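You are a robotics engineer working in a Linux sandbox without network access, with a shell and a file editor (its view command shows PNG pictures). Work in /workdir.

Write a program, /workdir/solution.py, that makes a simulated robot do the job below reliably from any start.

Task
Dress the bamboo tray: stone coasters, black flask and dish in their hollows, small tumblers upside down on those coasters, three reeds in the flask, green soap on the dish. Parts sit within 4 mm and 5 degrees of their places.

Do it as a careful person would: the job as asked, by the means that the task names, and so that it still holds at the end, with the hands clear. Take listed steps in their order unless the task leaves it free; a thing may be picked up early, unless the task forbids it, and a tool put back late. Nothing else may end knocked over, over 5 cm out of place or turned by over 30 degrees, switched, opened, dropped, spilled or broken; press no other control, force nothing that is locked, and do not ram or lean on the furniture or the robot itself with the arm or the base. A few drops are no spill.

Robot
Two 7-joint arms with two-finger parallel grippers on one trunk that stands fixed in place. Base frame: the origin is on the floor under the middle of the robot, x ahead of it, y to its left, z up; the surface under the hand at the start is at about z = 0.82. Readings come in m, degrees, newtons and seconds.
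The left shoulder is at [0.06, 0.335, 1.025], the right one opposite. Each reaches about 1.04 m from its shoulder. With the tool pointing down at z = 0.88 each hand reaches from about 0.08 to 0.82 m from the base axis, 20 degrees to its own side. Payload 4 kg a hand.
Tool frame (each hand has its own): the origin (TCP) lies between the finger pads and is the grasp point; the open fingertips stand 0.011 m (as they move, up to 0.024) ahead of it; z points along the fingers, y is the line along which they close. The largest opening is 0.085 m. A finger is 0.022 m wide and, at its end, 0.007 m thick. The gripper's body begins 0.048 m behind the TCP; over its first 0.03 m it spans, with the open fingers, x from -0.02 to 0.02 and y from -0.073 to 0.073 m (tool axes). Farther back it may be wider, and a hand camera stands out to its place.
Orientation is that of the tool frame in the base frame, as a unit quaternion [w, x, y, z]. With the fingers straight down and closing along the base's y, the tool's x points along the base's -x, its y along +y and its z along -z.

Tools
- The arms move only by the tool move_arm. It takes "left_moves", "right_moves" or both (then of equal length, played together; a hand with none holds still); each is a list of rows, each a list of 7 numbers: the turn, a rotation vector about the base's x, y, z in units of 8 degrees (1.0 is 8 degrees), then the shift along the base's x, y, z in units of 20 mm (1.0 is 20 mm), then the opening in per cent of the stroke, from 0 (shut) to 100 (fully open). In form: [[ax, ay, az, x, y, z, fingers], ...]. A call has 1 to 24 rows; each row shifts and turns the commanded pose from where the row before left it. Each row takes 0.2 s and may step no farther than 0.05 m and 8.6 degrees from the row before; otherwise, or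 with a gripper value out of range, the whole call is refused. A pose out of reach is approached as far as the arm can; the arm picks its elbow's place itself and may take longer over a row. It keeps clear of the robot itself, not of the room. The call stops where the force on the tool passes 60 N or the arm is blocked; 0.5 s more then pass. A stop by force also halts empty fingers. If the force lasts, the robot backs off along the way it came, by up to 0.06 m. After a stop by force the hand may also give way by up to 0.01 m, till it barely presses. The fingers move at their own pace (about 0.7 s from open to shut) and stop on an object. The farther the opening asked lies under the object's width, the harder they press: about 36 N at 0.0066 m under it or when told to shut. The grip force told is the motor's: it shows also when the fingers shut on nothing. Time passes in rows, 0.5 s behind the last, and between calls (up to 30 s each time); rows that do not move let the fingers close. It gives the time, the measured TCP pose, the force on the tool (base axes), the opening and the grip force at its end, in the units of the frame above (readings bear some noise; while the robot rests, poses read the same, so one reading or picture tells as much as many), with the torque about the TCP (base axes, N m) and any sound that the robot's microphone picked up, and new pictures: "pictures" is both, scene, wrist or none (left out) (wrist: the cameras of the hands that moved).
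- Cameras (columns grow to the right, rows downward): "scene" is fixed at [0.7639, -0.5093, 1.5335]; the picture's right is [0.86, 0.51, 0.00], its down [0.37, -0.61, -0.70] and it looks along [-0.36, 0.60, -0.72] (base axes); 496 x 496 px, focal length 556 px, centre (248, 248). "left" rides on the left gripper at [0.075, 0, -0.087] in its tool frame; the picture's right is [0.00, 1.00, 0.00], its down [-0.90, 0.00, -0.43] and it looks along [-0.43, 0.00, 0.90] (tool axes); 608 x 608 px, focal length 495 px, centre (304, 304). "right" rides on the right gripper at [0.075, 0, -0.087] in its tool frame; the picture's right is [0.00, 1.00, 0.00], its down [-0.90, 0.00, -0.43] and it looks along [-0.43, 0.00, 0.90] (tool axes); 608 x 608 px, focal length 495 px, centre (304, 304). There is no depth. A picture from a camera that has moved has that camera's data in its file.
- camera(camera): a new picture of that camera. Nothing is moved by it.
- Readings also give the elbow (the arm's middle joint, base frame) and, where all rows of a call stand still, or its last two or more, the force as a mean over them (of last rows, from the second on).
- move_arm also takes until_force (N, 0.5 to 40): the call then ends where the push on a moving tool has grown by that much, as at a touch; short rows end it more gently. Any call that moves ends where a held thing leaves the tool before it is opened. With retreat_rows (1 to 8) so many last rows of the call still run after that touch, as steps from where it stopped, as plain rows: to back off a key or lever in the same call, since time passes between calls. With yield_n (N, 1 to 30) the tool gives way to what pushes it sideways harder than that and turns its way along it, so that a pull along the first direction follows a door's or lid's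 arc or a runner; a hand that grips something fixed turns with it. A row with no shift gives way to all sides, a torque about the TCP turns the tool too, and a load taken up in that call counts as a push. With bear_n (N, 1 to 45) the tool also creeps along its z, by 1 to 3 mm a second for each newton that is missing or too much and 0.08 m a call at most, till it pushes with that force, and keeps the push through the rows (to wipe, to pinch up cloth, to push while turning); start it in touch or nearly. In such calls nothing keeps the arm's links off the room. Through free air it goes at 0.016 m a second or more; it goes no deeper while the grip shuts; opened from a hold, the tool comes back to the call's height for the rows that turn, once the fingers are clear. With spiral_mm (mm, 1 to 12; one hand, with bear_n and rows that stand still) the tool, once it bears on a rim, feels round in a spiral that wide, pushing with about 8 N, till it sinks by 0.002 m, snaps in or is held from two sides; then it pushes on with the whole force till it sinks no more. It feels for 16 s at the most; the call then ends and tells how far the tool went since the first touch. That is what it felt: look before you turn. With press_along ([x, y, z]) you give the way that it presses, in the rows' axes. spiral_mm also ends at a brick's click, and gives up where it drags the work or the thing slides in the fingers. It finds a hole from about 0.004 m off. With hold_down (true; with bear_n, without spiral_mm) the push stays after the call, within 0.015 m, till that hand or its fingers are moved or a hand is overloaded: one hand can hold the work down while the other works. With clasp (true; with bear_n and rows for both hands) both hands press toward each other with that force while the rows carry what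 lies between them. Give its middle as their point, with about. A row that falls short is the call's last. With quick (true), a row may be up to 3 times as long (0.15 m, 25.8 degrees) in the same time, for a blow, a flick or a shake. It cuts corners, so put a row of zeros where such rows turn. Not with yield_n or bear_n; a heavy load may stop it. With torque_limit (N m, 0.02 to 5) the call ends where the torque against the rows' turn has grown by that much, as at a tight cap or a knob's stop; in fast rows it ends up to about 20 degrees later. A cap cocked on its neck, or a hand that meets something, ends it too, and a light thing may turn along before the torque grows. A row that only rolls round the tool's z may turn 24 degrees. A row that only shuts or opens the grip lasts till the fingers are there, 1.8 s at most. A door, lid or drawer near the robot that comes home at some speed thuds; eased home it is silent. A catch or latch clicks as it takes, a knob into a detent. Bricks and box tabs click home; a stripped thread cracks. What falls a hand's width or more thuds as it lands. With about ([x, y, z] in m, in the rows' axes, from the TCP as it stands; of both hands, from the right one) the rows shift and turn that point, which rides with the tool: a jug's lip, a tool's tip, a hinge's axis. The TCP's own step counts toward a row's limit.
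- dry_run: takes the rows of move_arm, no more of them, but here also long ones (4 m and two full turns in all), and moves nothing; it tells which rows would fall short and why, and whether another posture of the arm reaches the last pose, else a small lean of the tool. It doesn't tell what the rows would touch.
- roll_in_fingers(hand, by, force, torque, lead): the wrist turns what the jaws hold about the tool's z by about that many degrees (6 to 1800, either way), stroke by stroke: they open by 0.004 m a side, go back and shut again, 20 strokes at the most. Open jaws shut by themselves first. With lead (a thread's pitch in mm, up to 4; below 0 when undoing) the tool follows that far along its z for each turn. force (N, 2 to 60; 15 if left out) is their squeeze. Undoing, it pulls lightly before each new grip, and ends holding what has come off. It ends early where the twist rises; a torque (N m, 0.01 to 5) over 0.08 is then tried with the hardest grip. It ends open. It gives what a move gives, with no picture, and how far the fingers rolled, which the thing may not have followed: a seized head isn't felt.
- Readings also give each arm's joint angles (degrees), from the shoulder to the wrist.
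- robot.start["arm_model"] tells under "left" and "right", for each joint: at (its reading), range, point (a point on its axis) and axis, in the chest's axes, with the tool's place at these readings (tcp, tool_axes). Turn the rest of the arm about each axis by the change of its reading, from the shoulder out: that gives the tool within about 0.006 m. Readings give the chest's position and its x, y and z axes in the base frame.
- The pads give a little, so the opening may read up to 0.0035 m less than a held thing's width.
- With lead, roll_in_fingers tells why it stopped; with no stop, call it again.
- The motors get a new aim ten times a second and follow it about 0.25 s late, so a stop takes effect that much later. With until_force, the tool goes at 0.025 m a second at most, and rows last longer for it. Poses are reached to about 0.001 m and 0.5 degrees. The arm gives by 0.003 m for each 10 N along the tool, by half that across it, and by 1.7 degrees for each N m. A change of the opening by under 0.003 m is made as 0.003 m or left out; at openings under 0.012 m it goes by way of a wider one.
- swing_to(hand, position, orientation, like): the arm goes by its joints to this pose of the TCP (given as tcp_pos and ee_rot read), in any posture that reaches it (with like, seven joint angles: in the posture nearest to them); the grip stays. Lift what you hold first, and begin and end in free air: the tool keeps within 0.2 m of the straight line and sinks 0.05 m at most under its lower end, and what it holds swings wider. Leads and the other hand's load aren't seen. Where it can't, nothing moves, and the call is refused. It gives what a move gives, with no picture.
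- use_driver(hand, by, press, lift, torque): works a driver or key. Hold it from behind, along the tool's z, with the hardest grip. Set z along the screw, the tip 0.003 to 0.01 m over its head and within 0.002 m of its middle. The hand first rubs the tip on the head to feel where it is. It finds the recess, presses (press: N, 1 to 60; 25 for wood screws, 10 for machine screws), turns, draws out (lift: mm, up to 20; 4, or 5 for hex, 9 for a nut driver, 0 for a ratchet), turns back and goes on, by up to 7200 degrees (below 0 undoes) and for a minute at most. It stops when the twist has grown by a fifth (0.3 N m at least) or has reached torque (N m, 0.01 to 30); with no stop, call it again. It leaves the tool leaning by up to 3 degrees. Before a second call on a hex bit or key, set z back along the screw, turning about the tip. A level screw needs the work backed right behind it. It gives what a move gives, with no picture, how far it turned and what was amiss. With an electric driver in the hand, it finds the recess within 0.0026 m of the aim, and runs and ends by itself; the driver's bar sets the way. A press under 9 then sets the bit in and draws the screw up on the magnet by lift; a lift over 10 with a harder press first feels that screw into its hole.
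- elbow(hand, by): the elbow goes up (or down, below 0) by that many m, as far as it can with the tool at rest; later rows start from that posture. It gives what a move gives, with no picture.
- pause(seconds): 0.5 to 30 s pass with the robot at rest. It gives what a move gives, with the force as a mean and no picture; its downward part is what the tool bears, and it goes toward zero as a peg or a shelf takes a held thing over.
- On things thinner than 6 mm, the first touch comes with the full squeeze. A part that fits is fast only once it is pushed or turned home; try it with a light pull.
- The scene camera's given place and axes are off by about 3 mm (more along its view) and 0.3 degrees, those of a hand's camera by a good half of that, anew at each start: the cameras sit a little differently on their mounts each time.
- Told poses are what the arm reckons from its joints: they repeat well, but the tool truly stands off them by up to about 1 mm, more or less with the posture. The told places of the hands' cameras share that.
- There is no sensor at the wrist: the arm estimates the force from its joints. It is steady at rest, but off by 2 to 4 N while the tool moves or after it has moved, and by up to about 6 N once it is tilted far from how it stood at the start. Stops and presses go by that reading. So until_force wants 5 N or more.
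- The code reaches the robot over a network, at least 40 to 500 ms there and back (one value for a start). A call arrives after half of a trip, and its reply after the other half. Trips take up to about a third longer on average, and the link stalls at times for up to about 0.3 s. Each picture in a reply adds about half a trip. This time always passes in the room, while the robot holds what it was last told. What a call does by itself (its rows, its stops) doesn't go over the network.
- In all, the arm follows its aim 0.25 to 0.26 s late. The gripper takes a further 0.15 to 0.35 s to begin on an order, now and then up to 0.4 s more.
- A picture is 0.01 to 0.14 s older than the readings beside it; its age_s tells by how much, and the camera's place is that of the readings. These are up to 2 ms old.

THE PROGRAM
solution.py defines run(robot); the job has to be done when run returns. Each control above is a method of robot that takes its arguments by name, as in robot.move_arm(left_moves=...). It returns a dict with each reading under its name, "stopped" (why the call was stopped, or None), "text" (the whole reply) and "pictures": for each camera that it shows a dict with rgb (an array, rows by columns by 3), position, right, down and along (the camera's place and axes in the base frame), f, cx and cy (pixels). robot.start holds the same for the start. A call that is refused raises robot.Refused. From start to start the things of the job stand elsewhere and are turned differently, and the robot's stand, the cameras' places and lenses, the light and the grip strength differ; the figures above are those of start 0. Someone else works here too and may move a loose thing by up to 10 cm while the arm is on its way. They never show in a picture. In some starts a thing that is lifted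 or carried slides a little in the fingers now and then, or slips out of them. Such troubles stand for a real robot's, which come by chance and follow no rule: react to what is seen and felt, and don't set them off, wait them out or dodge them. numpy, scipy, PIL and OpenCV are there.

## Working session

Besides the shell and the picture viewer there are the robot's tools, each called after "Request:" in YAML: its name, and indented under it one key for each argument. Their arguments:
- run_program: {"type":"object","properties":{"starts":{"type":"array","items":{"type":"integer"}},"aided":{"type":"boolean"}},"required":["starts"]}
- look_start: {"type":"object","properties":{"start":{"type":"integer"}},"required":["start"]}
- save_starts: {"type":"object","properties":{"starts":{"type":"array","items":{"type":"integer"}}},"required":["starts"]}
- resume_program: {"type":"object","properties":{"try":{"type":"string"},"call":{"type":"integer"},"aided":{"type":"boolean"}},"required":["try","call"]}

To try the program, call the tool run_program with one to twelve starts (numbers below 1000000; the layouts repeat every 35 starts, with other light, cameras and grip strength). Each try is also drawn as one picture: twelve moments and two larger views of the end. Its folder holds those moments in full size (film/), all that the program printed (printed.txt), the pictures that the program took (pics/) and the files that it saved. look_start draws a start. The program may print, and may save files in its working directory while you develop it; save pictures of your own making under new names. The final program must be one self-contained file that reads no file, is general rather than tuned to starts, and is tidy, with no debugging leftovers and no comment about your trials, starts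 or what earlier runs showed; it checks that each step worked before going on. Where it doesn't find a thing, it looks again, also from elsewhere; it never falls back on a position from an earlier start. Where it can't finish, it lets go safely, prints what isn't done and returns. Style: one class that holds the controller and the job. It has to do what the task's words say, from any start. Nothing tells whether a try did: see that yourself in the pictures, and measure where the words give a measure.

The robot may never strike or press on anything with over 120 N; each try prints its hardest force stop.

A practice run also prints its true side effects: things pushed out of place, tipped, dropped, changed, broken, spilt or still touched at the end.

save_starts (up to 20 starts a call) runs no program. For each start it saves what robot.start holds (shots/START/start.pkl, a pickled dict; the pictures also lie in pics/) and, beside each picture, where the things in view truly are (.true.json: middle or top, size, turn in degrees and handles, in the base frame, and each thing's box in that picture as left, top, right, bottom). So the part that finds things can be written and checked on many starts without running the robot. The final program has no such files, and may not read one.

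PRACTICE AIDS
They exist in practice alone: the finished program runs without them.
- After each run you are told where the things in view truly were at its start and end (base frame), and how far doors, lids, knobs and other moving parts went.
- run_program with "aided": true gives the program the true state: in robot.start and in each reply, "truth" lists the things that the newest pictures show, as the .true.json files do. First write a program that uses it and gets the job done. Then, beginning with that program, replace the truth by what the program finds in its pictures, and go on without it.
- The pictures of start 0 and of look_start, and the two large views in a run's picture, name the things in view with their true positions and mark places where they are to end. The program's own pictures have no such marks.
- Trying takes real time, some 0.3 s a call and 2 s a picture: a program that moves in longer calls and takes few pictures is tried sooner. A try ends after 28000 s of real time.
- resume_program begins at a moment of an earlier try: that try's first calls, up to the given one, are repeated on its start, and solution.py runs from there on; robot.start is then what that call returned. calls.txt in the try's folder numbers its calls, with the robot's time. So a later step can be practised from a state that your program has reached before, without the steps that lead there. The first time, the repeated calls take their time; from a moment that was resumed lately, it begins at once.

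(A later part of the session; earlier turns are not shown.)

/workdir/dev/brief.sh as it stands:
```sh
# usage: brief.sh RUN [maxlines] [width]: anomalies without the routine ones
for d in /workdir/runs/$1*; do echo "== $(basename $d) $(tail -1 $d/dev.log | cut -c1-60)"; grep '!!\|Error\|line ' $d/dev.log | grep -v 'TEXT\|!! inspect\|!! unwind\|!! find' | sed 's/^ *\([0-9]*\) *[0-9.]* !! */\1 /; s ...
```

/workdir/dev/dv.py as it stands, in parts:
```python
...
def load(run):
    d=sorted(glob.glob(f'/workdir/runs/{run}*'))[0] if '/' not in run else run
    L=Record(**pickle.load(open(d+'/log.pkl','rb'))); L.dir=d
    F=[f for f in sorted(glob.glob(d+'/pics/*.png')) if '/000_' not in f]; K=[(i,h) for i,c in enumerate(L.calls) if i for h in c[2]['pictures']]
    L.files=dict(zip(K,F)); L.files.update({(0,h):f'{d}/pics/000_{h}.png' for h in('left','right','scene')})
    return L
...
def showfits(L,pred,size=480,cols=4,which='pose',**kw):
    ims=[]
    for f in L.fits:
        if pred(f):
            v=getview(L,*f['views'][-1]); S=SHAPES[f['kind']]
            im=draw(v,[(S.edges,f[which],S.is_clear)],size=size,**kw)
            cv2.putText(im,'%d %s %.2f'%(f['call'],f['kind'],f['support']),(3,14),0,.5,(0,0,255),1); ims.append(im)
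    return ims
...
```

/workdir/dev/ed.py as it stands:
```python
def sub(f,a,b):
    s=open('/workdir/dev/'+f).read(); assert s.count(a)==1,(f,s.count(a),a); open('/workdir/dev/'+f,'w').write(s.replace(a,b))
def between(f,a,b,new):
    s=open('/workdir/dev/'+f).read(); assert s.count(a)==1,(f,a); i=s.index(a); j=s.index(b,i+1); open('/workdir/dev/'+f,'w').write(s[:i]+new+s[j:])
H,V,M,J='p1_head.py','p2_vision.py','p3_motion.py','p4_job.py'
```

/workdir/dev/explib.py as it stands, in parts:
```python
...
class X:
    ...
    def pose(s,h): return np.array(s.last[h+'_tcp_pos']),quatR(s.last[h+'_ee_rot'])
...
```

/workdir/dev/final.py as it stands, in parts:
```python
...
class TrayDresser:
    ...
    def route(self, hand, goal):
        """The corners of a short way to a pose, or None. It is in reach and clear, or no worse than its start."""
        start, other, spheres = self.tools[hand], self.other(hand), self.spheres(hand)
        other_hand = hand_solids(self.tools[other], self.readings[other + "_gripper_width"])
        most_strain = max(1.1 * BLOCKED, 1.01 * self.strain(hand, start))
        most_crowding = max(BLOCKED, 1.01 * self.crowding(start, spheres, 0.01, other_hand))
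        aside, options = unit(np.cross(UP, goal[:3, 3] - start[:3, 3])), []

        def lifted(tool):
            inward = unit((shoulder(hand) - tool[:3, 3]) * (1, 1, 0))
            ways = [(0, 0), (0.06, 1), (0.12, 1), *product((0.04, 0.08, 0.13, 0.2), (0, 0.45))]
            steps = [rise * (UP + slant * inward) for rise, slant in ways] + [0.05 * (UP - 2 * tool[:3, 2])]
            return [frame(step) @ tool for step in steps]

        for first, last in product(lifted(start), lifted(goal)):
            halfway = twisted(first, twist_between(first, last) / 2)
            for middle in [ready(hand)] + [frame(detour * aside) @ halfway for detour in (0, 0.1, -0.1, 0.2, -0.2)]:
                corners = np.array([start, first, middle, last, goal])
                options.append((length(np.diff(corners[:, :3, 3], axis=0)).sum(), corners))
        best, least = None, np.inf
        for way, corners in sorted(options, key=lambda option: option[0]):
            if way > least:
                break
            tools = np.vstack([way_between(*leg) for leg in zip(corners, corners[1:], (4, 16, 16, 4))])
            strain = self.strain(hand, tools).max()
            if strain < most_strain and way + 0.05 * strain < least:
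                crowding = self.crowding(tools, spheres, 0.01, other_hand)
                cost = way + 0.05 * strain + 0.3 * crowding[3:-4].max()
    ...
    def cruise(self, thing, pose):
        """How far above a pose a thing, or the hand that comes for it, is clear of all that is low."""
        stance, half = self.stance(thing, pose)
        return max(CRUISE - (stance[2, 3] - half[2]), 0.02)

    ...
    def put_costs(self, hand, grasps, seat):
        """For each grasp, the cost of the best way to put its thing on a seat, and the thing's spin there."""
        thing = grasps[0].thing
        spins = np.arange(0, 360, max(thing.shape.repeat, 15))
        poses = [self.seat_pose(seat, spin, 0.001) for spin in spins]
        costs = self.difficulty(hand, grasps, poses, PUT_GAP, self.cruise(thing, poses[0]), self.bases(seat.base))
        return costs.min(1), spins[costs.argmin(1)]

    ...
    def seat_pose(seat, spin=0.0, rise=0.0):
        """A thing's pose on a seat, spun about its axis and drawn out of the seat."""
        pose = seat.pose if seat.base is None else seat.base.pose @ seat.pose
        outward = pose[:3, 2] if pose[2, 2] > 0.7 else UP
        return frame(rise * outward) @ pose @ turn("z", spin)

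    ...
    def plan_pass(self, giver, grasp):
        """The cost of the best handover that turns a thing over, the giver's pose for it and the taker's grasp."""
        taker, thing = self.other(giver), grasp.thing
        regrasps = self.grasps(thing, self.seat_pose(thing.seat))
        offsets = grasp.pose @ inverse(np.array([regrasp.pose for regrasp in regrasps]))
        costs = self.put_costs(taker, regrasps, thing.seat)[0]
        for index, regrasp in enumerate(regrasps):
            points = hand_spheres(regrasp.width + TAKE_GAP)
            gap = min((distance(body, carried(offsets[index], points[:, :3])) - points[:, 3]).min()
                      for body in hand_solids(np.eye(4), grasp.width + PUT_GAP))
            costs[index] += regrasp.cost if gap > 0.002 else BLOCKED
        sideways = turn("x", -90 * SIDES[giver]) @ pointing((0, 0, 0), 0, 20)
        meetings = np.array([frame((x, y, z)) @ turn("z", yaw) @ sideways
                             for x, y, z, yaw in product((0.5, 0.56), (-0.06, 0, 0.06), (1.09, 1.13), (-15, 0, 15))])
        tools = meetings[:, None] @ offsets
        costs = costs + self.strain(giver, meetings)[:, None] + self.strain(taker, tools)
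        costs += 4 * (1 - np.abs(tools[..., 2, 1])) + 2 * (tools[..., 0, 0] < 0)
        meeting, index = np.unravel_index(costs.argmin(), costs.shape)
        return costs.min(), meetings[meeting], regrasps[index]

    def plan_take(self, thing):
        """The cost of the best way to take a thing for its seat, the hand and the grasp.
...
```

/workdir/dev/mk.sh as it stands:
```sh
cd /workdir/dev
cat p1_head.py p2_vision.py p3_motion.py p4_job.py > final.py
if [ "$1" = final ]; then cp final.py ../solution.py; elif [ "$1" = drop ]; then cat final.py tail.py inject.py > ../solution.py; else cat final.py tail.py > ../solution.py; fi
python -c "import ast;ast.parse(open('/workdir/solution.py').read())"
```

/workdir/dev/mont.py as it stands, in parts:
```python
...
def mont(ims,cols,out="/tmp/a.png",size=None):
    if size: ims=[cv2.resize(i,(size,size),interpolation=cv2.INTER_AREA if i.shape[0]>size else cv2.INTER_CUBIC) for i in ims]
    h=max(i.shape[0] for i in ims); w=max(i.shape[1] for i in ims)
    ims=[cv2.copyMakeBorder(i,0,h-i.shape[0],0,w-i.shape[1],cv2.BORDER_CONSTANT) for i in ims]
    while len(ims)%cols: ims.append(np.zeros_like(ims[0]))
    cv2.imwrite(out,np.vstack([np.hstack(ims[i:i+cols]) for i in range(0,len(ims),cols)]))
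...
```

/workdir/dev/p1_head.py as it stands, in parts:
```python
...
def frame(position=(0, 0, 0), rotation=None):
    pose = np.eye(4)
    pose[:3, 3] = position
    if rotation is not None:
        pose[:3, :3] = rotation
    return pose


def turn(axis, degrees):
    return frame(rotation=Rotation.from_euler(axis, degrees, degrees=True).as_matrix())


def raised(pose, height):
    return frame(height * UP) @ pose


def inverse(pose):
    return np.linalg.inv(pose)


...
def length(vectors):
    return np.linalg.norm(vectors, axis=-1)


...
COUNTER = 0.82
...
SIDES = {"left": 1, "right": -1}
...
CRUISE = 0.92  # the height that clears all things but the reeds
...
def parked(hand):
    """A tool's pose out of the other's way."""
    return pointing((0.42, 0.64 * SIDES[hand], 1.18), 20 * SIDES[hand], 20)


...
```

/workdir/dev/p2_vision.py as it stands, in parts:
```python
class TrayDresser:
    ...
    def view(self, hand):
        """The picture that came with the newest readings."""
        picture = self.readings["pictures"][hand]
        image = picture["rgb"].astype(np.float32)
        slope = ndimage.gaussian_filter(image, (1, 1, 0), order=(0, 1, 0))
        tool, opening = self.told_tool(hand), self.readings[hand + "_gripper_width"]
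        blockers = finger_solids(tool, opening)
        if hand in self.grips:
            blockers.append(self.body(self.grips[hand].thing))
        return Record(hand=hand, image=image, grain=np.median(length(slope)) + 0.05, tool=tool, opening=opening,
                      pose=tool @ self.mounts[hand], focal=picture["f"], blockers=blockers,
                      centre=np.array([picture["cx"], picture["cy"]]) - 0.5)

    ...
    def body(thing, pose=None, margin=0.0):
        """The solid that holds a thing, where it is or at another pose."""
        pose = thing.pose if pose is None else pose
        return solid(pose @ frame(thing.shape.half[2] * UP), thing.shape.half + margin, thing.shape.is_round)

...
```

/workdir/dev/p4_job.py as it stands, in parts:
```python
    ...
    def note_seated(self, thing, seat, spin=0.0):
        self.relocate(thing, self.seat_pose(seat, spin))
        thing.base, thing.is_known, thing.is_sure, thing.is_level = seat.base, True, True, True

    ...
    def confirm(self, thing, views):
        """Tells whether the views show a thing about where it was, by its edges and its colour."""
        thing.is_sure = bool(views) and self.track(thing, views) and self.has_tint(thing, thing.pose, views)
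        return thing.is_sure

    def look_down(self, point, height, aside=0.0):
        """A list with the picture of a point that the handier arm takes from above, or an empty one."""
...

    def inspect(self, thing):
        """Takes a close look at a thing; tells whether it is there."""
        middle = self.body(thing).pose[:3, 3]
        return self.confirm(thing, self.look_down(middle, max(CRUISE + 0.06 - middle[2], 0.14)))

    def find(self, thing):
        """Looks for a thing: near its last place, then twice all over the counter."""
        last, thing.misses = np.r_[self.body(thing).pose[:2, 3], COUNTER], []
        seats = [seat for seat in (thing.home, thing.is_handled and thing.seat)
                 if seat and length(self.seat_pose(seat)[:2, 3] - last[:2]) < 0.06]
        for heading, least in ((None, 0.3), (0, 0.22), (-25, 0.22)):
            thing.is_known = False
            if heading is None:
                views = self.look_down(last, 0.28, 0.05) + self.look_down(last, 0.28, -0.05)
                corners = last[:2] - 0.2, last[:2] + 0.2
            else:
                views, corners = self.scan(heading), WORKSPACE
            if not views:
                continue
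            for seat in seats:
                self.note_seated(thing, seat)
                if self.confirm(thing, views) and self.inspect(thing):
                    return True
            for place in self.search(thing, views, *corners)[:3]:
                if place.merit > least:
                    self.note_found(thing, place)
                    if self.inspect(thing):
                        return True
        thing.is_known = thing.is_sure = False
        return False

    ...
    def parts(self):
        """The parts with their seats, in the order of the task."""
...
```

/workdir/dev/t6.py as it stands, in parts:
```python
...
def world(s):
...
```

```bash
cd /workdir/dev && cat > t10.py <<'E'
# heights of carry routes over all layouts
from t6 import *
import collections
R=collections.defaultdict(list)
for s in range(0,35,int(sys.argv[1])):
    D=world(s)
    if len(D.things)<12: continue
    for th in D.parts():
        if th.kind in('coaster','flask','dish','soap','tumbler'):
            c,h,g=D.plan_take(th)
            if h and c<14:
                D.tools={k:parked(k) for k in SIDES}
                D.tools[h]=raised(th.pose@inverse(g.pose),D.cruise(th,th.pose)); D.openings[h]=g.width; D.readings[h+'_gripper_width']=g.width
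                if th.kind=='tumbler': goal=D.plan_pass(h,g)[1]
                else:
                    spin=D.put_costs(h,[g],th.seat)[1][0]; goal=D.seat_pose(th.seat,spin,D.cruise(th,D.seat_pose(th.seat)))@inverse(g.pose)
                D.grips={h:g}; r=D.route(h,goal); D.grips={}
                P=[D.tools[h]]+(r or [])
                R[th.kind].append('%d'%round(100*(max(p[2,3] for p in P)-max(P[0][2,3],goal[2,3]))) if r else 'X')
        D.note_seated(th,th.seat)
for k,v in R.items(): print(k,' '.join(v))
E
python t10.py 1 & 
wait; python - <<'E'
from ed import *
sub(M,'''                options.append((length(np.diff(corners[:, :3, 3], axis=0)).sum(), corners))
''','''                fall = (hand in self.grips) * (corners[:, 2, 3].max() - COUNTER)
                options.append((length(np.diff(corners[:, :3, 3], axis=0)).sum() + 4 * fall, corners))
''')
sub(M,'''        """The corners of a short way to a pose, or None. It is in reach and clear, or no worse than its start."""
''','''        """The corners of a short way to a pose, or None; a low way if the hand holds a thing.

        It is in reach and clear, or no worse than its start.
        """
''')
sub(M,'''        meetings = np.array([frame((x, y, z)) @ turn("z", yaw) @ sideways
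                             for x, y, z, yaw in product((0.5, 0.56), (-0.06, 0, 0.06), (1.09, 1.13), (-15, 0, 15))])
''','''        # The hands meet just short of the tray, well in from the counter's edge.
        meetings = np.array([frame((self.things[0].pose[0, 3] - 0.1, y, z)) @ turn("z", yaw) @ sideways
                             for y, z, yaw in product((-0.06, 0, 0.06), (1.09, 1.13), (-15, 0, 15))])
''')
between(J,"    def inspect(self, thing):","    def find(",'''    def inspect(self, thing):
        """Takes a close look at a thing, from two sides if it may have fallen; tells whether it is there."""
        middle = self.body(thing).pose[:3, 3]
        height, asides = max(CRUISE + 0.06 - middle[2], 0.14), (0.04, -0.04) if thing.is_handled else (0,)
        return self.confirm(thing, [view for aside in asides for view in self.look_down(middle, height, aside)])

''')
E
python t10.py 1
```

```text
coaster 0 0 4 0 8 8 0 0 0 0 4 0 0 4 0 0 0 4 0 0 0 0 0 4 4 0 0 0 0 0 4 0 0 0 0 0 4 8 0 0 0 0 0 0 4 0 0 0 0 0 0 4 0 6 0 0 0 0 4 8
flask 0 6 4 4 0 0 0 0 6 8 0 0 8 0 0 0 4 12 6 0 6 0 4 0 12 0 0 0
dish 13 13 13 22 13 6 13 13 13 13 13 13 13 8 13 13 13 13 6 12 0 13 13 13 13 13 13 13 13 4
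tumbler 0 0 0 0 0 0 0 0 0 0 0 0 0 0 0 0 0 0 0 0 0 0 0 0 0 0 0 0 0 0 0 0 0 0 0 0 0 0 0 0 0 0 0 0 0 0 0 0 0 0 0 0 0 0 0 0 0 0 0 0
soap 0 6 6 6 6 6 6 6 6 6 6 6 6 6 6 4 6 6 6 6 6 6 6 6 6 6 6 6 6 6
coaster 0 0 0 0 4 0 0 0 0 0 0 0 0 0 0 0 0 4 0 0 0 0 0 0 0 0 0 0 0 0 0 0 0 0 0 0 4 4 0 0 0 0 0 0 0 0 0 0 0 0 0 0 0 0 0 0 0 0 0 0
flask 0 4 0 0 0 0 0 0 0 0 0 0 0 0 0 0 0 6 0 0 0 0 4 0 4 0 0 0
dish 4 13 4 22 4 0 0 13 0 0 4 4 4 8 13 13 4 13 0 0 0 13 0 4 0 0 4 0 4 0
tumbler 0 0 0 0 0 0 0 0 0 0 0 0 0 0 0 0 0 0 0 0 0 0 0 0 0 0 0 0 0 0 0 0 0 0 0 0 0 0 0 0 0 0 0 0 0 0 0 0 0 0 0 0 0 0 0 0 0 0 0 0
soap 0 0 0 0 0 0 0 0 0 0 0 0 0 0 0 0 0 0 0 4 0 0 0 0 0 0 0 0 0 0
```

```bash
cd /workdir/dev && python - <<'E'
from ed import *
sub(M,'''                fall = (hand in self.grips) * (corners[:, 2, 3].max() - COUNTER)
                options.append((length(np.diff(corners[:, :3, 3], axis=0)).sum() + 4 * fall, corners))
''','''                risk = (hand in self.grips) * (2.5 * corners[:, 2, 3].max() - 4 * corners[:, 0, 3].min())
                options.append((length(np.diff(corners[:, :3, 3], axis=0)).sum() + risk, corners))
''')
sub(M,'''        """The corners of a short way to a pose, or None; a low way if the hand holds a thing.

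        It is in reach and clear, or no worse than its start.
        """
''','''        """The corners of a short way to a pose, or None. It is in reach and clear, or no worse than its start.

        A thing is carried low and away from the counter's edge where that can be done.
        """
''')
s=open('t10.py').read().replace("goal[2,3]))) if r else 'X')","goal[2,3])))+('' if min(p[0,3] for p in P)>min(P[0][0,3],goal[0,3])-.01 else '<%d'%(100*(min(P[0][0,3],goal[0,3])-min(p[0,3] for p in P)))) if r else 'X')")
open('t10.py','w').write(s)
E
python t10.py 1; sh mk.sh
```

```text
coaster 0 0 0 0 8 0 0 0 0 0 0 0 0 0 0 0 0 4 0 0 0 0 0 0 0 0 0 0 0 0 0 0 0 0 0 0 4 4 0 0 0 0 0 0 0 0 0 0 0 0 0 0 0 0 0 0 0 0 0 0
flask 0 4 0 0 0 0 0 0 4 4 0 0 4 0 0 0 0 6<2 0 0 4 0 4 0 4 0 0 0
dish 8 13 4<1 22 4<1 0 0 13 0 0 13 13 4 8 13 13 13 13 0 0 0 13 13 13 8 13 8 0 13 0
tumbler 0 0 0 0 0 0 0 0 0 0 0 0 0 0 0 0 0 0 0 0 0 0 0 0 0 0 0 0 0 0 0 0 0 0 0 0 0 0 0 0 0 0 0 0 0 0 0 0 0 0 0 0 0 0 0 0 0 0 0<2 0
soap 0 0 0 6 0 6 0 0 0 0 0 0 0 0 4 0 0 0 0 6 4 0 0 0 0 0 0 0 0 0
```

Request:
run_program:
  starts: [224,225,226,227,228,229,230,231,232,233,234,235]

```text
start 224: the program ran to its end; ended at 611 s after 264 calls; force stops 0; side effects: none; picture: runs/024_start224/film.png
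truly, at the start (base frame, m): bamboo tray middle [0.635, -0.1, 0.827], turned -90.0 degrees; stone coaster middle [0.468, 0.157, 0.825], turned 170.0 degrees; small tumbler middle [0.415, 0.064, 0.859], turned -95.0 degrees; stone coaster middle [0.531, 0.002, 0.825], turned -173.0 degrees; small tumbler middle [0.394, -0.062, 0.859], turned -29.0 degrees; scent flask middle [0.502, -0.099, 0.855], turned -111.0 degrees; thick reed middle [0.534, -0.241, 0.911], turned -103.0 degrees; thick reed middle [0.527, -0.272, 0.911], turned -103.0 degrees; thick reed middle [0.52, -0.303, 0.911], turned -103.0 degrees; small dish middle [0.43, -0.257, 0.827], turned -128.0 degrees; soap cake middle [0.4, -0.148, 0.828], turned -94.0 degrees; reed stand middle [0.528, -0.274, 0.837], turned -103.0 degrees
truly, at the end (base frame, m): bamboo tray middle [0.635, -0.1, 0.827], turned -90.0 degrees; stone coaster middle [0.635, -0.059, 0.836], turned -162.0 degrees; small tumbler middle [0.634, 0.026, 0.881], turned 113.0 degrees; stone coaster middle [0.636, 0.026, 0.836], turned -127.0 degrees; small tumbler middle [0.634, -0.059, 0.881], turned 14.0 degrees; scent flask middle [0.636, -0.143, 0.866], turned -90.0 degrees; thick reed middle [0.635, -0.143, 0.931], turned -120.0 degrees; thick reed middle [0.636, -0.163, 0.931], turned -89.0 degrees; thick reed middle [0.635, -0.122, 0.931], turned -15.0 degrees; small dish middle [0.635, -0.225, 0.838], turned -90.0 degrees; soap cake middle [0.635, -0.225, 0.851], turned -19.0 degrees; drinking glass middle [0.583, -0.642, 0.864], turned -83.0 degrees
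truly, parts that move: hair dryer switch slides from 0 (shut) to 16 (open) mm: -0 at the start, -0 to -0 on the way, -0 at the end
The tray is dressed.

start 225: the program ran to its end; ended at 520 s after 240 calls; force stops 0; side effects: none; picture: runs/024_start225/film.png
truly, at the start (base frame, m): bamboo tray middle [0.685, 0.005, 0.827], turned -91.0 degrees; stone coaster middle [0.567, 0.179, 0.825], turned -80.0 degrees; small tumbler middle [0.467, 0.208, 0.859], turned 75.0 degrees; stone coaster middle [0.511, 0.062, 0.825], turned -2.0 degrees; small tumbler middle [0.667, 0.268, 0.859], turned 87.0 degrees; scent flask middle [0.582, -0.02, 0.855], turned -90.0 degrees; thick reed middle [0.593, -0.155, 0.911], turned -91.0 degrees; thick reed middle [0.593, -0.187, 0.911], turned -91.0 degrees; thick reed middle [0.592, -0.219, 0.911], turned -91.0 degrees; small dish middle [0.489, -0.238, 0.827], turned 77.0 degrees; soap cake middle [0.501, -0.129, 0.828], turned -143.0 degrees
truly, at the end (base frame, m): bamboo tray middle [0.685, 0.005, 0.827], turned -91.0 degrees; stone coaster middle [0.687, 0.132, 0.836], turned -141.0 degrees; small tumbler middle [0.685, 0.047, 0.881], turned -68.0 degrees; stone coaster middle [0.687, 0.047, 0.836], turned 43.0 degrees; small tumbler middle [0.687, 0.131, 0.881], turned -12.0 degrees; scent flask middle [0.685, -0.036, 0.866], turned -91.0 degrees; thick reed middle [0.685, -0.036, 0.931], turned -135.0 degrees; thick reed middle [0.686, -0.016, 0.931], turned -136.0 degrees; thick reed middle [0.685, -0.057, 0.931], turned -16.0 degrees; small dish middle [0.684, -0.12, 0.838], turned 89.0 degrees; soap cake middle [0.684, -0.121, 0.851], turned 172.0 degrees; drinking glass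 middle [0.633, -0.542, 0.864], turned -83.0 degrees
truly, parts that move: hair dryer switch slides from 0 (shut) to 16 (open) mm: -0 at the start, -0 to -0 on the way, -0 at the end
The tray is dressed.

start 226: the program ran to its end; ended at 685 s after 266 calls; force stops 0; side effects: none; picture: runs/024_start226/film.png
truly, at the start (base frame, m): bamboo tray middle [0.783, -0.073, 0.827], turned -90.0 degrees; stone coaster middle [0.686, 0.181, 0.825], turned -163.0 degrees; small tumbler middle [0.637, 0.287, 0.859], turned 64.0 degrees; stone coaster middle [0.684, -0.011, 0.825], turned -6.0 degrees; small tumbler middle [0.595, 0.007, 0.859], turned 82.0 degrees; scent flask middle [0.66, -0.09, 0.855], turned -84.0 degrees; thick reed middle [0.66, -0.149, 0.911], turned -96.0 degrees; thick reed middle [0.657, -0.18, 0.911], turned -96.0 degrees; thick reed middle [0.654, -0.212, 0.911], turned -96.0 degrees; small dish middle [0.556, -0.158, 0.827], turned 114.0 degrees; soap cake middle [0.557, -0.28, 0.828], turned 91.0 degrees; reed stand middle [0.659, -0.182, 0.837], turned -96.0 degrees
truly, at the end (base frame, m): bamboo tray middle [0.783, -0.073, 0.827], turned -90.0 degrees; stone coaster middle [0.783, -0.032, 0.836], turned -164.0 degrees; small tumbler middle [0.784, -0.031, 0.881], turned -99.0 degrees; stone coaster middle [0.784, 0.052, 0.836], turned 23.0 degrees; small tumbler middle [0.782, 0.052, 0.881], turned -112.0 degrees; scent flask middle [0.783, -0.116, 0.866], turned -90.0 degrees; thick reed middle [0.783, -0.116, 0.931], turned -150.0 degrees; thick reed middle [0.784, -0.095, 0.931], turned -15.0 degrees; thick reed middle [0.784, -0.136, 0.931], turned -59.0 degrees; small dish middle [0.783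, -0.2, 0.838], turned 90.0 degrees; soap cake middle [0.784, -0.199, 0.851], turned 166.0 degrees
The tray is dressed.

start 227: the program ran to its end; ended at 611 s after 262 calls; force stops 0; side effects: none; picture: runs/024_start227/film.png
truly, at the start (base frame, m): bamboo tray middle [0.679, 0.035, 0.827], turned -93.0 degrees; stone coaster middle [0.666, 0.36, 0.825], turned -102.0 degrees; small tumbler middle [0.469, 0.218, 0.859], turned -119.0 degrees; stone coaster middle [0.567, 0.134, 0.825], turned -6.0 degrees; small tumbler middle [0.476, -0.084, 0.859], turned 61.0 degrees; scent flask middle [0.479, 0.082, 0.855], turned 115.0 degrees; thick reed middle [0.567, -0.044, 0.911], turned -79.0 degrees; thick reed middle [0.573, -0.076, 0.911], turned -79.0 degrees; thick reed middle [0.579, -0.107, 0.911], turned -79.0 degrees; small dish middle [0.561, -0.258, 0.827], turned 152.0 degrees; soap cake middle [0.466, -0.001, 0.828], turned 102.0 degrees; reed stand middle [0.575, -0.077, 0.837], turned -79.0 degrees; hair dryer middle [0.836, 0.345, 0.857], turned -90.0 degrees; spent reed middle [0.85, 0.148, 0.917], turned -90.0 degrees; hair dryer switch middle [0.857, 0.298, 0.869], slid to -0.0 (shut 0.0, open 0.016); reed diffuser middle [0.85, 0.135, 0.862], turned -90.0 degrees
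truly, at the end (base frame, m): bamboo tray middle [0.679, 0.035, 0.827], turned -93.0 degrees; stone coaster middle [0.682, 0.076, 0.836], turned -121.0 degrees; small tumbler middle [0.685, 0.16, 0.881], turned 132.0 degrees; stone coaster middle [0.686, 0.16, 0.836], turned -10.0 degrees; small tumbler middle [0.68, 0.077, 0.881], turned -49.0 degrees; scent flask middle [0.677, -0.007, 0.866], turned 88.0 degrees; thick reed middle [0.677, -0.007, 0.931], turned -31.0 degrees; thick reed middle [0.678, 0.013, 0.931], turned -77.0 degrees; thick reed middle [0.677, -0.028, 0.931], turned -16.0 degrees; small dish middle [0.673, -0.091, 0.838], turned -93.0 degrees; soap cake middle [0.673, -0.092, 0.851], turned 129.0 degrees; drinking glass middle [0.633, -0.492, 0.864], turned -83.0 degrees
truly, parts that move: hair dryer switch slides from 0 (shut) to 16 (open) mm: -0 at the start, -0 to -0 on the way, -0 at the end; bamboo box drawer slides from 0 (shut) to 150 (open) mm: 0 at the start, 0 to 0 on the way, 0 at the end
The tray is dressed.

start 228: the program ran to its end; ended at 655 s after 283 calls; force stops 0; side effects: none; picture: runs/024_start228/film.png
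truly, at the start (base frame, m): bamboo tray middle [0.686, -0.11, 0.827], turned -90.0 degrees; stone coaster middle [0.66, 0.141, 0.825], turned 116.0 degrees; small tumbler middle [0.453, 0.1, 0.859], turned -80.0 degrees; stone coaster middle [0.573, -0.045, 0.825], turned -90.0 degrees; small tumbler middle [0.485, -0.031, 0.859], turned 142.0 degrees; scent flask middle [0.552, 0.065, 0.855], turned -145.0 degrees; thick reed middle [0.595, -0.251, 0.911], turned -101.0 degrees; thick reed middle [0.589, -0.282, 0.911], turned -101.0 degrees; thick reed middle [0.583, -0.314, 0.911], turned -101.0 degrees; small dish middle [0.504, -0.359, 0.827], turned 6.0 degrees; soap cake middle [0.557, -0.159, 0.828], turned 23.0 degrees; reed stand middle [0.59, -0.284, 0.837], turned -101.0 degrees; hair dryer middle [0.836, 0.195, 0.857], turned -90.0 degrees; spent reed middle [0.85, -0.002, 0.917], turned -90.0 degrees
truly, at the end (base frame, m): bamboo tray middle [0.686, -0.11, 0.827], turned -90.0 degrees; stone coaster middle [0.686, 0.016, 0.836], turned -170.0 degrees; small tumbler middle [0.686, -0.067, 0.881], turned 140.0 degrees; stone coaster middle [0.687, -0.067, 0.836], turned -166.0 degrees; small tumbler middle [0.685, 0.016, 0.881], turned -97.0 degrees; scent flask middle [0.687, -0.151, 0.866], turned 90.0 degrees; thick reed middle [0.686, -0.151, 0.931], turned -149.0 degrees; thick reed middle [0.687, -0.131, 0.931], turned -120.0 degrees; thick reed middle [0.688, -0.172, 0.931], turned -15.0 degrees; small dish middle [0.687, -0.235, 0.838], turned 90.0 degrees; soap cake middle [0.687, -0.236, 0.851], turned -7.0 degrees; drinking glass middle [0.633, -0.642, 0.864], turned -83.0 degrees
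truly, parts that move: hair dryer switch slides from 0 (shut) to 16 (open) mm: -0 at the start, -0 to -0 on the way, -0 at the end
The tray is dressed.

start 229: the program ran to its end; ended at 640 s after 262 calls; force stops 0; side effects: none; picture: runs/024_start229/film.png
truly, at the start (base frame, m): bamboo tray middle [0.67, 0.042, 0.827], turned -90.0 degrees; stone coaster middle [0.573, 0.205, 0.825], turned -90.0 degrees; small tumbler middle [0.495, 0.257, 0.859], turned -87.0 degrees; stone coaster middle [0.562, 0.099, 0.825], turned -78.0 degrees; small tumbler middle [0.492, -0.224, 0.859], turned 141.0 degrees; scent flask middle [0.548, 0.35, 0.855], turned -96.0 degrees; thick reed middle [0.572, -0.051, 0.911], turned -86.0 degrees; thick reed middle [0.574, -0.083, 0.911], turned -86.0 degrees; thick reed middle [0.577, -0.115, 0.911], turned -86.0 degrees; small dish middle [0.482, -0.031, 0.827], turned 56.0 degrees; soap cake middle [0.728, -0.207, 0.828], turned -54.0 degrees; reed stand middle [0.576, -0.085, 0.837], turned -86.0 degrees
truly, at the end (base frame, m): bamboo tray middle [0.67, 0.042, 0.827], turned -90.0 degrees; stone coaster middle [0.67, 0.168, 0.836], turned -60.0 degrees; small tumbler middle [0.67, 0.169, 0.881], turned 88.0 degrees; stone coaster middle [0.67, 0.084, 0.836], turned -138.0 degrees; small tumbler middle [0.67, 0.084, 0.881], turned 162.0 degrees; scent flask middle [0.671, 0.001, 0.866], turned -90.0 degrees; thick reed middle [0.671, 0.001, 0.931], turned -46.0 degrees; thick reed middle [0.672, -0.019, 0.931], turned -105.0 degrees; thick reed middle [0.671, 0.021, 0.931], turned -135.0 degrees; small dish middle [0.67, -0.084, 0.838], turned 90.0 degrees; soap cake middle [0.671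, -0.083, 0.851], turned -24.0 degrees; drinking glass middle [0.633, -0.492, 0.864], turned -83.0 degrees
truly, parts that move: hair dryer switch slides from 0 (shut) to 16 (open) mm: -0 at the start, -0 to -0 on the way, -0 at the end; bamboo box drawer slides from 0 (shut) to 150 (open) mm: 0 at the start, 0 to 0 on the way, 0 at the end
The tray is dressed.

start 230: the program ran to its end; ended at 665 s after 307 calls; force stops 0; side effects: none; picture: runs/024_start230/film.png
truly, at the start (base frame, m): bamboo tray middle [0.787, 0.112, 0.827], turned -90.0 degrees; stone coaster middle [0.679, 0.295, 0.825], turned -17.0 degrees; small tumbler middle [0.554, 0.253, 0.859], turned -86.0 degrees; stone coaster middle [0.671, 0.204, 0.825], turned -95.0 degrees; small tumbler middle [0.587, 0.141, 0.859], turned 167.0 degrees; scent flask middle [0.678, 0.077, 0.855], turned -76.0 degrees; thick reed middle [0.65, -0.036, 0.911], turned -99.0 degrees; thick reed middle [0.645, -0.068, 0.911], turned -99.0 degrees; thick reed middle [0.64, -0.1, 0.911], turned -99.0 degrees; small dish middle [0.553, -0.077, 0.827], turned 57.0 degrees; soap cake middle [0.554, 0.029, 0.828], turned -10.0 degrees; reed stand middle [0.647, -0.07, 0.837], turned -99.0 degrees
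truly, at the end (base frame, m): bamboo tray middle [0.787, 0.112, 0.827], turned -90.0 degrees; stone coaster middle [0.787, 0.153, 0.836], turned -17.0 degrees; small tumbler middle [0.787, 0.154, 0.881], turned 116.0 degrees; stone coaster middle [0.787, 0.237, 0.836], turned -36.0 degrees; small tumbler middle [0.787, 0.237, 0.881], turned -137.0 degrees; scent flask middle [0.788, 0.069, 0.866], turned -89.0 degrees; thick reed middle [0.787, 0.069, 0.931], turned -59.0 degrees; thick reed middle [0.787, 0.09, 0.931], turned -58.0 degrees; thick reed middle [0.789, 0.049, 0.931], turned -74.0 degrees; small dish middle [0.788, -0.014, 0.838], turned 90.0 degrees; soap cake middle [0.789, -0.015, 0.851], turned 20.0 degrees
truly, parts that move: hair dryer switch slides from 0 (shut) to 16 (open) mm: -0 at the start, -0 to -0 on the way, -0 at the end
The tray is dressed.

start 231: the program ran to its end; ended at 657 s after 271 calls; force stops 0; side effects: none; picture: runs/024_start231/film.png
truly, at the start (base frame, m): bamboo tray middle [0.735, -0.1, 0.827], turned -90.0 degrees; stone coaster middle [0.565, 0.07, 0.825], turned -104.0 degrees; small tumbler middle [0.531, 0.198, 0.859], turned 100.0 degrees; stone coaster middle [0.619, -0.133, 0.825], turned 20.0 degrees; small tumbler middle [0.515, -0.096, 0.859], turned -48.0 degrees; scent flask middle [0.66, -0.411, 0.855], turned -6.0 degrees; thick reed middle [0.625, -0.211, 0.911], turned -90.0 degrees; thick reed middle [0.625, -0.243, 0.911], turned -90.0 degrees; thick reed middle [0.625, -0.275, 0.911], turned -90.0 degrees; small dish middle [0.526, -0.304, 0.827], turned -70.0 degrees; soap cake middle [0.742, -0.377, 0.828], turned 60.0 degrees; reed stand middle [0.627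, -0.245, 0.837], turned -90.0 degrees
truly, at the end (base frame, m): bamboo tray middle [0.735, -0.1, 0.827], turned -90.0 degrees; stone coaster middle [0.735, 0.026, 0.836], turned -150.0 degrees; small tumbler middle [0.735, -0.059, 0.881], turned -41.0 degrees; stone coaster middle [0.735, -0.059, 0.836], turned 35.0 degrees; small tumbler middle [0.735, 0.026, 0.881], turned 18.0 degrees; scent flask middle [0.735, -0.143, 0.866], turned 90.0 degrees; thick reed middle [0.735, -0.122, 0.931], turned -60.0 degrees; thick reed middle [0.736, -0.163, 0.931], turned -138.0 degrees; thick reed middle [0.735, -0.143, 0.931], turned -168.0 degrees; small dish middle [0.735, -0.226, 0.838], turned 90.0 degrees; soap cake middle [0.736, -0.226, 0.851], turned 60.0 degrees; drinking glass middle [0.683, -0.642, 0.864], turned -83.0 degrees
truly, parts that move: hair dryer switch slides from 0 (shut) to 16 (open) mm: -0 at the start, -0 to -0 on the way, -0 at the end
The tray is dressed.

start 232: the program ran to its end; ended at 660 s after 255 calls; force stops 0; side effects: none; picture: runs/024_start232/film.png
truly, at the start (base frame, m): bamboo tray middle [0.737, -0.014, 0.827], turned 98.0 degrees; stone coaster middle [0.696, 0.251, 0.825], turned -17.0 degrees; small tumbler middle [0.488, 0.327, 0.859], turned 52.0 degrees; stone coaster middle [0.52, 0.107, 0.825], turned -95.0 degrees; small tumbler middle [0.547, 0.221, 0.859], turned 1.0 degrees; scent flask middle [0.562, -0.14, 0.855], turned 80.0 degrees; thick reed middle [0.625, -0.011, 0.911], turned -90.0 degrees; thick reed middle [0.625, -0.043, 0.911], turned -90.0 degrees; thick reed middle [0.625, -0.075, 0.911], turned -90.0 degrees; small dish middle [0.529, 0.013, 0.827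], turned -77.0 degrees; soap cake middle [0.601, 0.114, 0.828], turned 179.0 degrees; reed stand middle [0.627, -0.045, 0.837], turned -90.0 degrees; hair dryer middle [0.886, 0.395, 0.857], turned -90.0 degrees
truly, at the end (base frame, m): bamboo tray middle [0.737, -0.014, 0.827], turned 98.0 degrees; stone coaster middle [0.743, -0.056, 0.836], turned -23.0 degrees; small tumbler middle [0.743, -0.056, 0.881], turned 31.0 degrees; stone coaster middle [0.754, -0.139, 0.836], turned -132.0 degrees; small tumbler middle [0.754, -0.139, 0.881], turned -39.0 degrees; scent flask middle [0.732, 0.027, 0.866], turned 97.0 degrees; thick reed middle [0.728, 0.047, 0.931], turned -113.0 degrees; thick reed middle [0.734, 0.007, 0.931], turned -130.0 degrees; thick reed middle [0.732, 0.027, 0.931], turned -38.0 degrees; small dish middle [0.72, 0.111, 0.838], turned -82.0 degrees; soap cake middle [0.72, 0.111, 0.851], turned -143.0 degrees
The tray is dressed.

start 233: the program ran to its end; ended at 638 s after 271 calls; force stops 0; side effects: none; picture: runs/024_start233/film.png
truly, at the start (base frame, m): bamboo tray middle [0.677, -0.003, 0.827], turned -89.0 degrees; stone coaster middle [0.639, 0.275, 0.825], turned 84.0 degrees; small tumbler middle [0.53, 0.25, 0.859], turned 148.0 degrees; stone coaster middle [0.504, -0.026, 0.825], turned 10.0 degrees; small tumbler middle [0.568, 0.13, 0.859], turned -8.0 degrees; scent flask middle [0.486, 0.141, 0.855], turned -8.0 degrees; thick reed middle [0.567, -0.149, 0.911], turned -80.0 degrees; thick reed middle [0.573, -0.18, 0.911], turned -80.0 degrees; thick reed middle [0.578, -0.212, 0.911], turned -80.0 degrees; small dish middle [0.486, -0.147, 0.827], turned 97.0 degrees; soap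 cake middle [0.465, 0.06, 0.828], turned -177.0 degrees; reed stand middle [0.575, -0.182, 0.837], turned -80.0 degrees; hair dryer middle [0.836, 0.295, 0.857], turned -90.0 degrees
truly, at the end (base frame, m): bamboo tray middle [0.677, -0.003, 0.827], turned -89.0 degrees; stone coaster middle [0.675, 0.124, 0.836], turned 69.0 degrees; small tumbler middle [0.676, 0.038, 0.881], turned -116.0 degrees; stone coaster middle [0.676, 0.039, 0.836], turned 37.0 degrees; small tumbler middle [0.675, 0.123, 0.881], turned 8.0 degrees; scent flask middle [0.677, -0.045, 0.866], turned -90.0 degrees; thick reed middle [0.677, -0.045, 0.931], turned -44.0 degrees; thick reed middle [0.677, -0.026, 0.931], turned -89.0 degrees; thick reed middle [0.677, -0.066, 0.931], turned -14.0 degrees; small dish middle [0.679, -0.128, 0.838], turned -89.0 degrees; soap cake middle [0.68, -0.128, 0.851], turned -145.0 degrees; drinking glass middle [0.633, -0.542, 0.864], turned -83.0 degrees
truly, parts that move: hair dryer switch slides from 0 (shut) to 16 (open) mm: -0 at the start, -0 to -0 on the way, -0 at the end
The tray is dressed.

start 234: the program ran to its end; ended at 631 s after 250 calls; force stops 0; side effects: none; picture: runs/024_start234/film.png
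truly, at the start (base frame, m): bamboo tray middle [0.686, -0.049, 0.827], turned -86.0 degrees; stone coaster middle [0.616, 0.286, 0.825], turned -151.0 degrees; small tumbler middle [0.441, 0.205, 0.859], turned -108.0 degrees; stone coaster middle [0.504, 0.357, 0.825], turned -43.0 degrees; small tumbler middle [0.551, 0.016, 0.859], turned 173.0 degrees; scent flask middle [0.457, -0.182, 0.855], turned 99.0 degrees; thick reed middle [0.561, -0.07, 0.911], turned -100.0 degrees; thick reed middle [0.556, -0.101, 0.911], turned -100.0 degrees; thick reed middle [0.551, -0.133, 0.911], turned -100.0 degrees; small dish middle [0.459, -0.073, 0.827], turned -93.0 degrees; soap cake middle [0.547, 0.123, 0.828], turned -122.0 degrees; reed stand middle [0.558, -0.103, 0.837], turned -100.0 degrees
truly, at the end (base frame, m): bamboo tray middle [0.686, -0.049, 0.827], turned -86.0 degrees; stone coaster middle [0.677, 0.076, 0.836], turned -116.0 degrees; small tumbler middle [0.683, -0.006, 0.881], turned 111.0 degrees; stone coaster middle [0.683, -0.008, 0.836], turned -41.0 degrees; small tumbler middle [0.676, 0.077, 0.881], turned 145.0 degrees; scent flask middle [0.689, -0.09, 0.866], turned 94.0 degrees; thick reed middle [0.691, -0.11, 0.931], turned -11.0 degrees; thick reed middle [0.687, -0.069, 0.931], turned -131.0 degrees; thick reed middle [0.688, -0.09, 0.931], turned -161.0 degrees; small dish middle [0.694, -0.174, 0.838], turned -86.0 degrees; soap cake middle [0.694, -0.174, 0.851], turned -103.0 degrees; drinking glass middle [0.633, -0.492, 0.864], turned -83.0 degrees
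truly, parts that move: hair dryer switch slides from 0 (shut) to 16 (open) mm: -0 at the start, -0 to -0 on the way, -0 at the end; bamboo box drawer slides from 0 (shut) to 150 (open) mm: 0 at the start, 0 to 0 on the way, 0 at the end
The tray is dressed.

start 235: the program ran to its end; ended at 559 s after 248 calls; force stops 0; side effects: none; picture: runs/024_start235/film.png
truly, at the start (base frame, m): bamboo tray middle [0.685, -0.05, 0.827], turned -90.0 degrees; stone coaster middle [0.572, 0.121, 0.825], turned -105.0 degrees; small tumbler middle [0.642, 0.231, 0.859], turned 48.0 degrees; stone coaster middle [0.573, 0.014, 0.825], turned -82.0 degrees; small tumbler middle [0.439, -0.066, 0.859], turned 11.0 degrees; scent flask middle [0.489, 0.116, 0.855], turned 1.0 degrees; thick reed middle [0.558, -0.141, 0.911], turned -103.0 degrees; thick reed middle [0.55, -0.173, 0.911], turned -103.0 degrees; thick reed middle [0.543, -0.204, 0.911], turned -103.0 degrees; small dish middle [0.539, -0.299, 0.827], turned -51.0 degrees; soap cake middle [0.536, -0.079, 0.828], turned 156.0 degrees; reed stand middle [0.552, -0.175, 0.837], turned -103.0 degrees; drinking glass middle [0.633, -0.592, 0.864], turned -83.0 degrees
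truly, at the end (base frame, m): bamboo tray middle [0.685, -0.05, 0.827], turned -90.0 degrees; stone coaster middle [0.686, 0.076, 0.836], turned -105.0 degrees; small tumbler middle [0.686, 0.076, 0.881], turned -75.0 degrees; stone coaster middle [0.685, -0.008, 0.836], turned -127.0 degrees; small tumbler middle [0.685, -0.008, 0.881], turned 36.0 degrees; scent flask middle [0.686, -0.092, 0.866], turned -90.0 degrees; thick reed middle [0.686, -0.092, 0.931], turned -165.0 degrees; thick reed middle [0.686, -0.072, 0.931], turned -135.0 degrees; thick reed middle [0.686, -0.112, 0.931], turned -27.0 degrees; small dish middle [0.685, -0.176, 0.838], turned 90.0 degrees; soap cake middle [0.685, -0.177, 0.851], turned 96.0 degrees; drinking glass middle [0.633, -0.592, 0.864], turned -83.0 degrees
truly, parts that move: hair dryer switch slides from 0 (shut) to 16 (open) mm: -0 at the start, -0 to -0 on the way, -0 at the end
The tray is dressed.
```

```bash
cd /workdir/dev; sh brief.sh 024 10 130 | grep -v "pick -> "; grep -h "fit tumbler\*" ../runs/024*/dev.log | awk '{print $5}' | sort -n | awk '{a[NR]=$1} END{print "held tumbler support min/5%/median",a[1],a[int(NR*.05)+1],a[int(NR/2)]}'; grep -h "fit tumbler\*" ../runs/022*/dev.log | awk '{print $5}' | sort -n | awk '{a[NR]=$1} END{print "before",a[1],a[int(NR*.05)+1],a[int(NR/2)]}'; grep -h "misfit" ../runs/024*/dev.log ../runs/023*/dev.log | awk '{k=$(NF-1); v=$NF; if(v>m[k])m[k]=v} END{for(k in m)print k,m[k]}'
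```

```text
== 024_start224 264 611.2 END
71 SLIP [[0.5021, -0.0991, 0.9349]]
71 move right False miss [ -0.7 -0.1 -46.1] [ 0.1 -0.1 0. ]
75 search flask 0.55 [ 502.1 -100.2 820. ] t0 ; 0.29 [ 496.3 -115.3 820. ] t0 ; 0.29 [ 617.6 -183.6 862. ] t90 ;
== 024_start225 240 520.3 END
== 024_start226 266 685.0 END
66 plan flask right cost 15.1 w 54 at [660. -90.6 820. ] az 4 lean 18
137 confirm failed tumbler views 1 tint True
140 confirm failed tumbler views 1 tint True
144 search tumbler 0.45 [654.1 232.6 820. ] t0 ;
== 024_start227 262 610.8 END
== 024_start228 283 655.3 END
20 search stand
44 search stand 0.43 [ 591.2 -283.9 820. ] t0 ;
== 024_start229 262 639.7 END
== 024_start230 307 665.3 END
24 confirm failed tumbler views 1 tint True
28 search tumbler 0.53 [587.7 141. 820. ] t0 ;
30 confirm failed tumbler views 1 tint True
54 search tumbler 0.45 [588.1 140.9 820. ] t0 ;
94 confirm failed flask views 1 tint True
97 confirm failed flask views 1 tint True
101 search flask 0.57 [673.9 169.4 820. ] t0 ;
== 024_start231 271 656.4 END
177 SLIP [[0.6186, -0.278, 1.062]]
177 move right False miss [ -0. -0.4 -34.8] [-0.1 -0.1 0.1]
== 024_start232 255 659.4 END
== 024_start233 271 637.4 END
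74 confirm failed flask views 1 tint True
77 confirm failed flask views 1 tint True
81 search flask 0.55 [448.8 212.1 820. ] t0 ;
== 024_start234 250 630.6 END
== 024_start235 248 558.8 END
held tumbler support min/5%/median 0.39 0.46 0.54
before 0.40 0.49 0.58
reed 0.51
tumbler 0.66
coaster 0.56
dish 0.83
flask 0.54
soap 0.72
```

```bash
cd /workdir/dev; awk '$1>=20 && $1<=58' ../runs/024_start230/dev.log | grep -i "tumbler" | cut -c1-130; awk '$1>=20 && $1<=47' ../runs/024_start228/dev.log | grep "stand" | cut -c1-130;  awk '$1>=175 && $1<=184' ../runs/024_start231/dev.log | cut -c1-130 | head -14; python - <<'E'
from dv import *
L=load('024_start230'); ims=showfits(L,lambda f:f['kind']=='tumbler' and not f['guess'] and f['call']<60,size=330)
L=load('024_start228'); ims+=showfits(L,lambda f:f['kind']=='stand' and not f['guess'] and f['call']<60,size=330)
print(len(ims)); mont(ims[:8],4)
E
```

```text
 20  46.2 search tumbler 0.42 [556.  253.1 820. ] t0 ; 0.37 [588.  140.9 820. ] t0 ;
 20  46.2 search tumbler 0.37 [588.  140.9 820. ] t0 ;
 20  46.2 inspect tumbler
 22  81.1    fit tumbler 0.74 [-1.4 -0.   1. ] [-0.  -0.   0.2] tilt 0.0 
 22  81.1 inspect tumbler
 24  83.7    fit tumbler 0.36 [-0.5  0.  -0.3] [-0.   0.   0.1] tilt 0.0 
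 24  83.7 !! confirm failed tumbler views 1 tint True
 24  83.7 !! find tumbler
 28  89.1 !! search tumbler 0.53 [587.7 141.  820. ] t0 ;
 28  89.1 inspect tumbler
 30  93.1    fit tumbler 0.30 [-0.2 -0.2  0.5] [ 0. -0.  0.] tilt 0.0 
 30  93.1 !! confirm failed tumbler views 1 tint True
 54 152.3 !! search tumbler 0.45 [588.1 140.9 820. ] t0 ;
 54 152.3 inspect tumbler
 56 160.2    fit tumbler 0.57 [-0.8 -0.3  0.9] [-0.  -0.   0.1] tilt 0.0 
 20  46.2 !! search stand
 20  46.2 !! find stand
 44 136.1 !! search stand 0.43 [ 591.2 -283.9  820. ] t0 ;
 44 136.1 inspect stand
 46 145.9    fit stand 0.63 [-0.4  0.2 -0.2] [-0.  -0.  -0.1] tilt 0.0 
175 437.4    feel True [ 0.2 -0.2 -0.9] F [-0.6, -0.5, -1.2]
176 439.6    fingers right -6.0 -> 0.0061 39.2 [-0.9, -0.4, -0.6]
177 439.6 !! SLIP [[0.6186, -0.278, 1.062]]
177 441.2 !! move right False miss [ -0.   -0.4 -34.8] [-0.1 -0.1  0.1] q [-21.9  32.2 -25.5  68.2 -10.7  74.1  78.2] model [ -7.3
177 441.2 !! pick -> False
177 441.2 !! find reed
181 448.8    fit stand 0.66 [-0.3 -1.7  0.1] [ 0.  -0.   0.2] tilt 0.0 
181 448.8    fit reed 0.83 [-0.1  0.6 -0.1] [-3.7 -0.6 -0. ] tilt 3.8 
181 448.8 !! inspect reed
5
```

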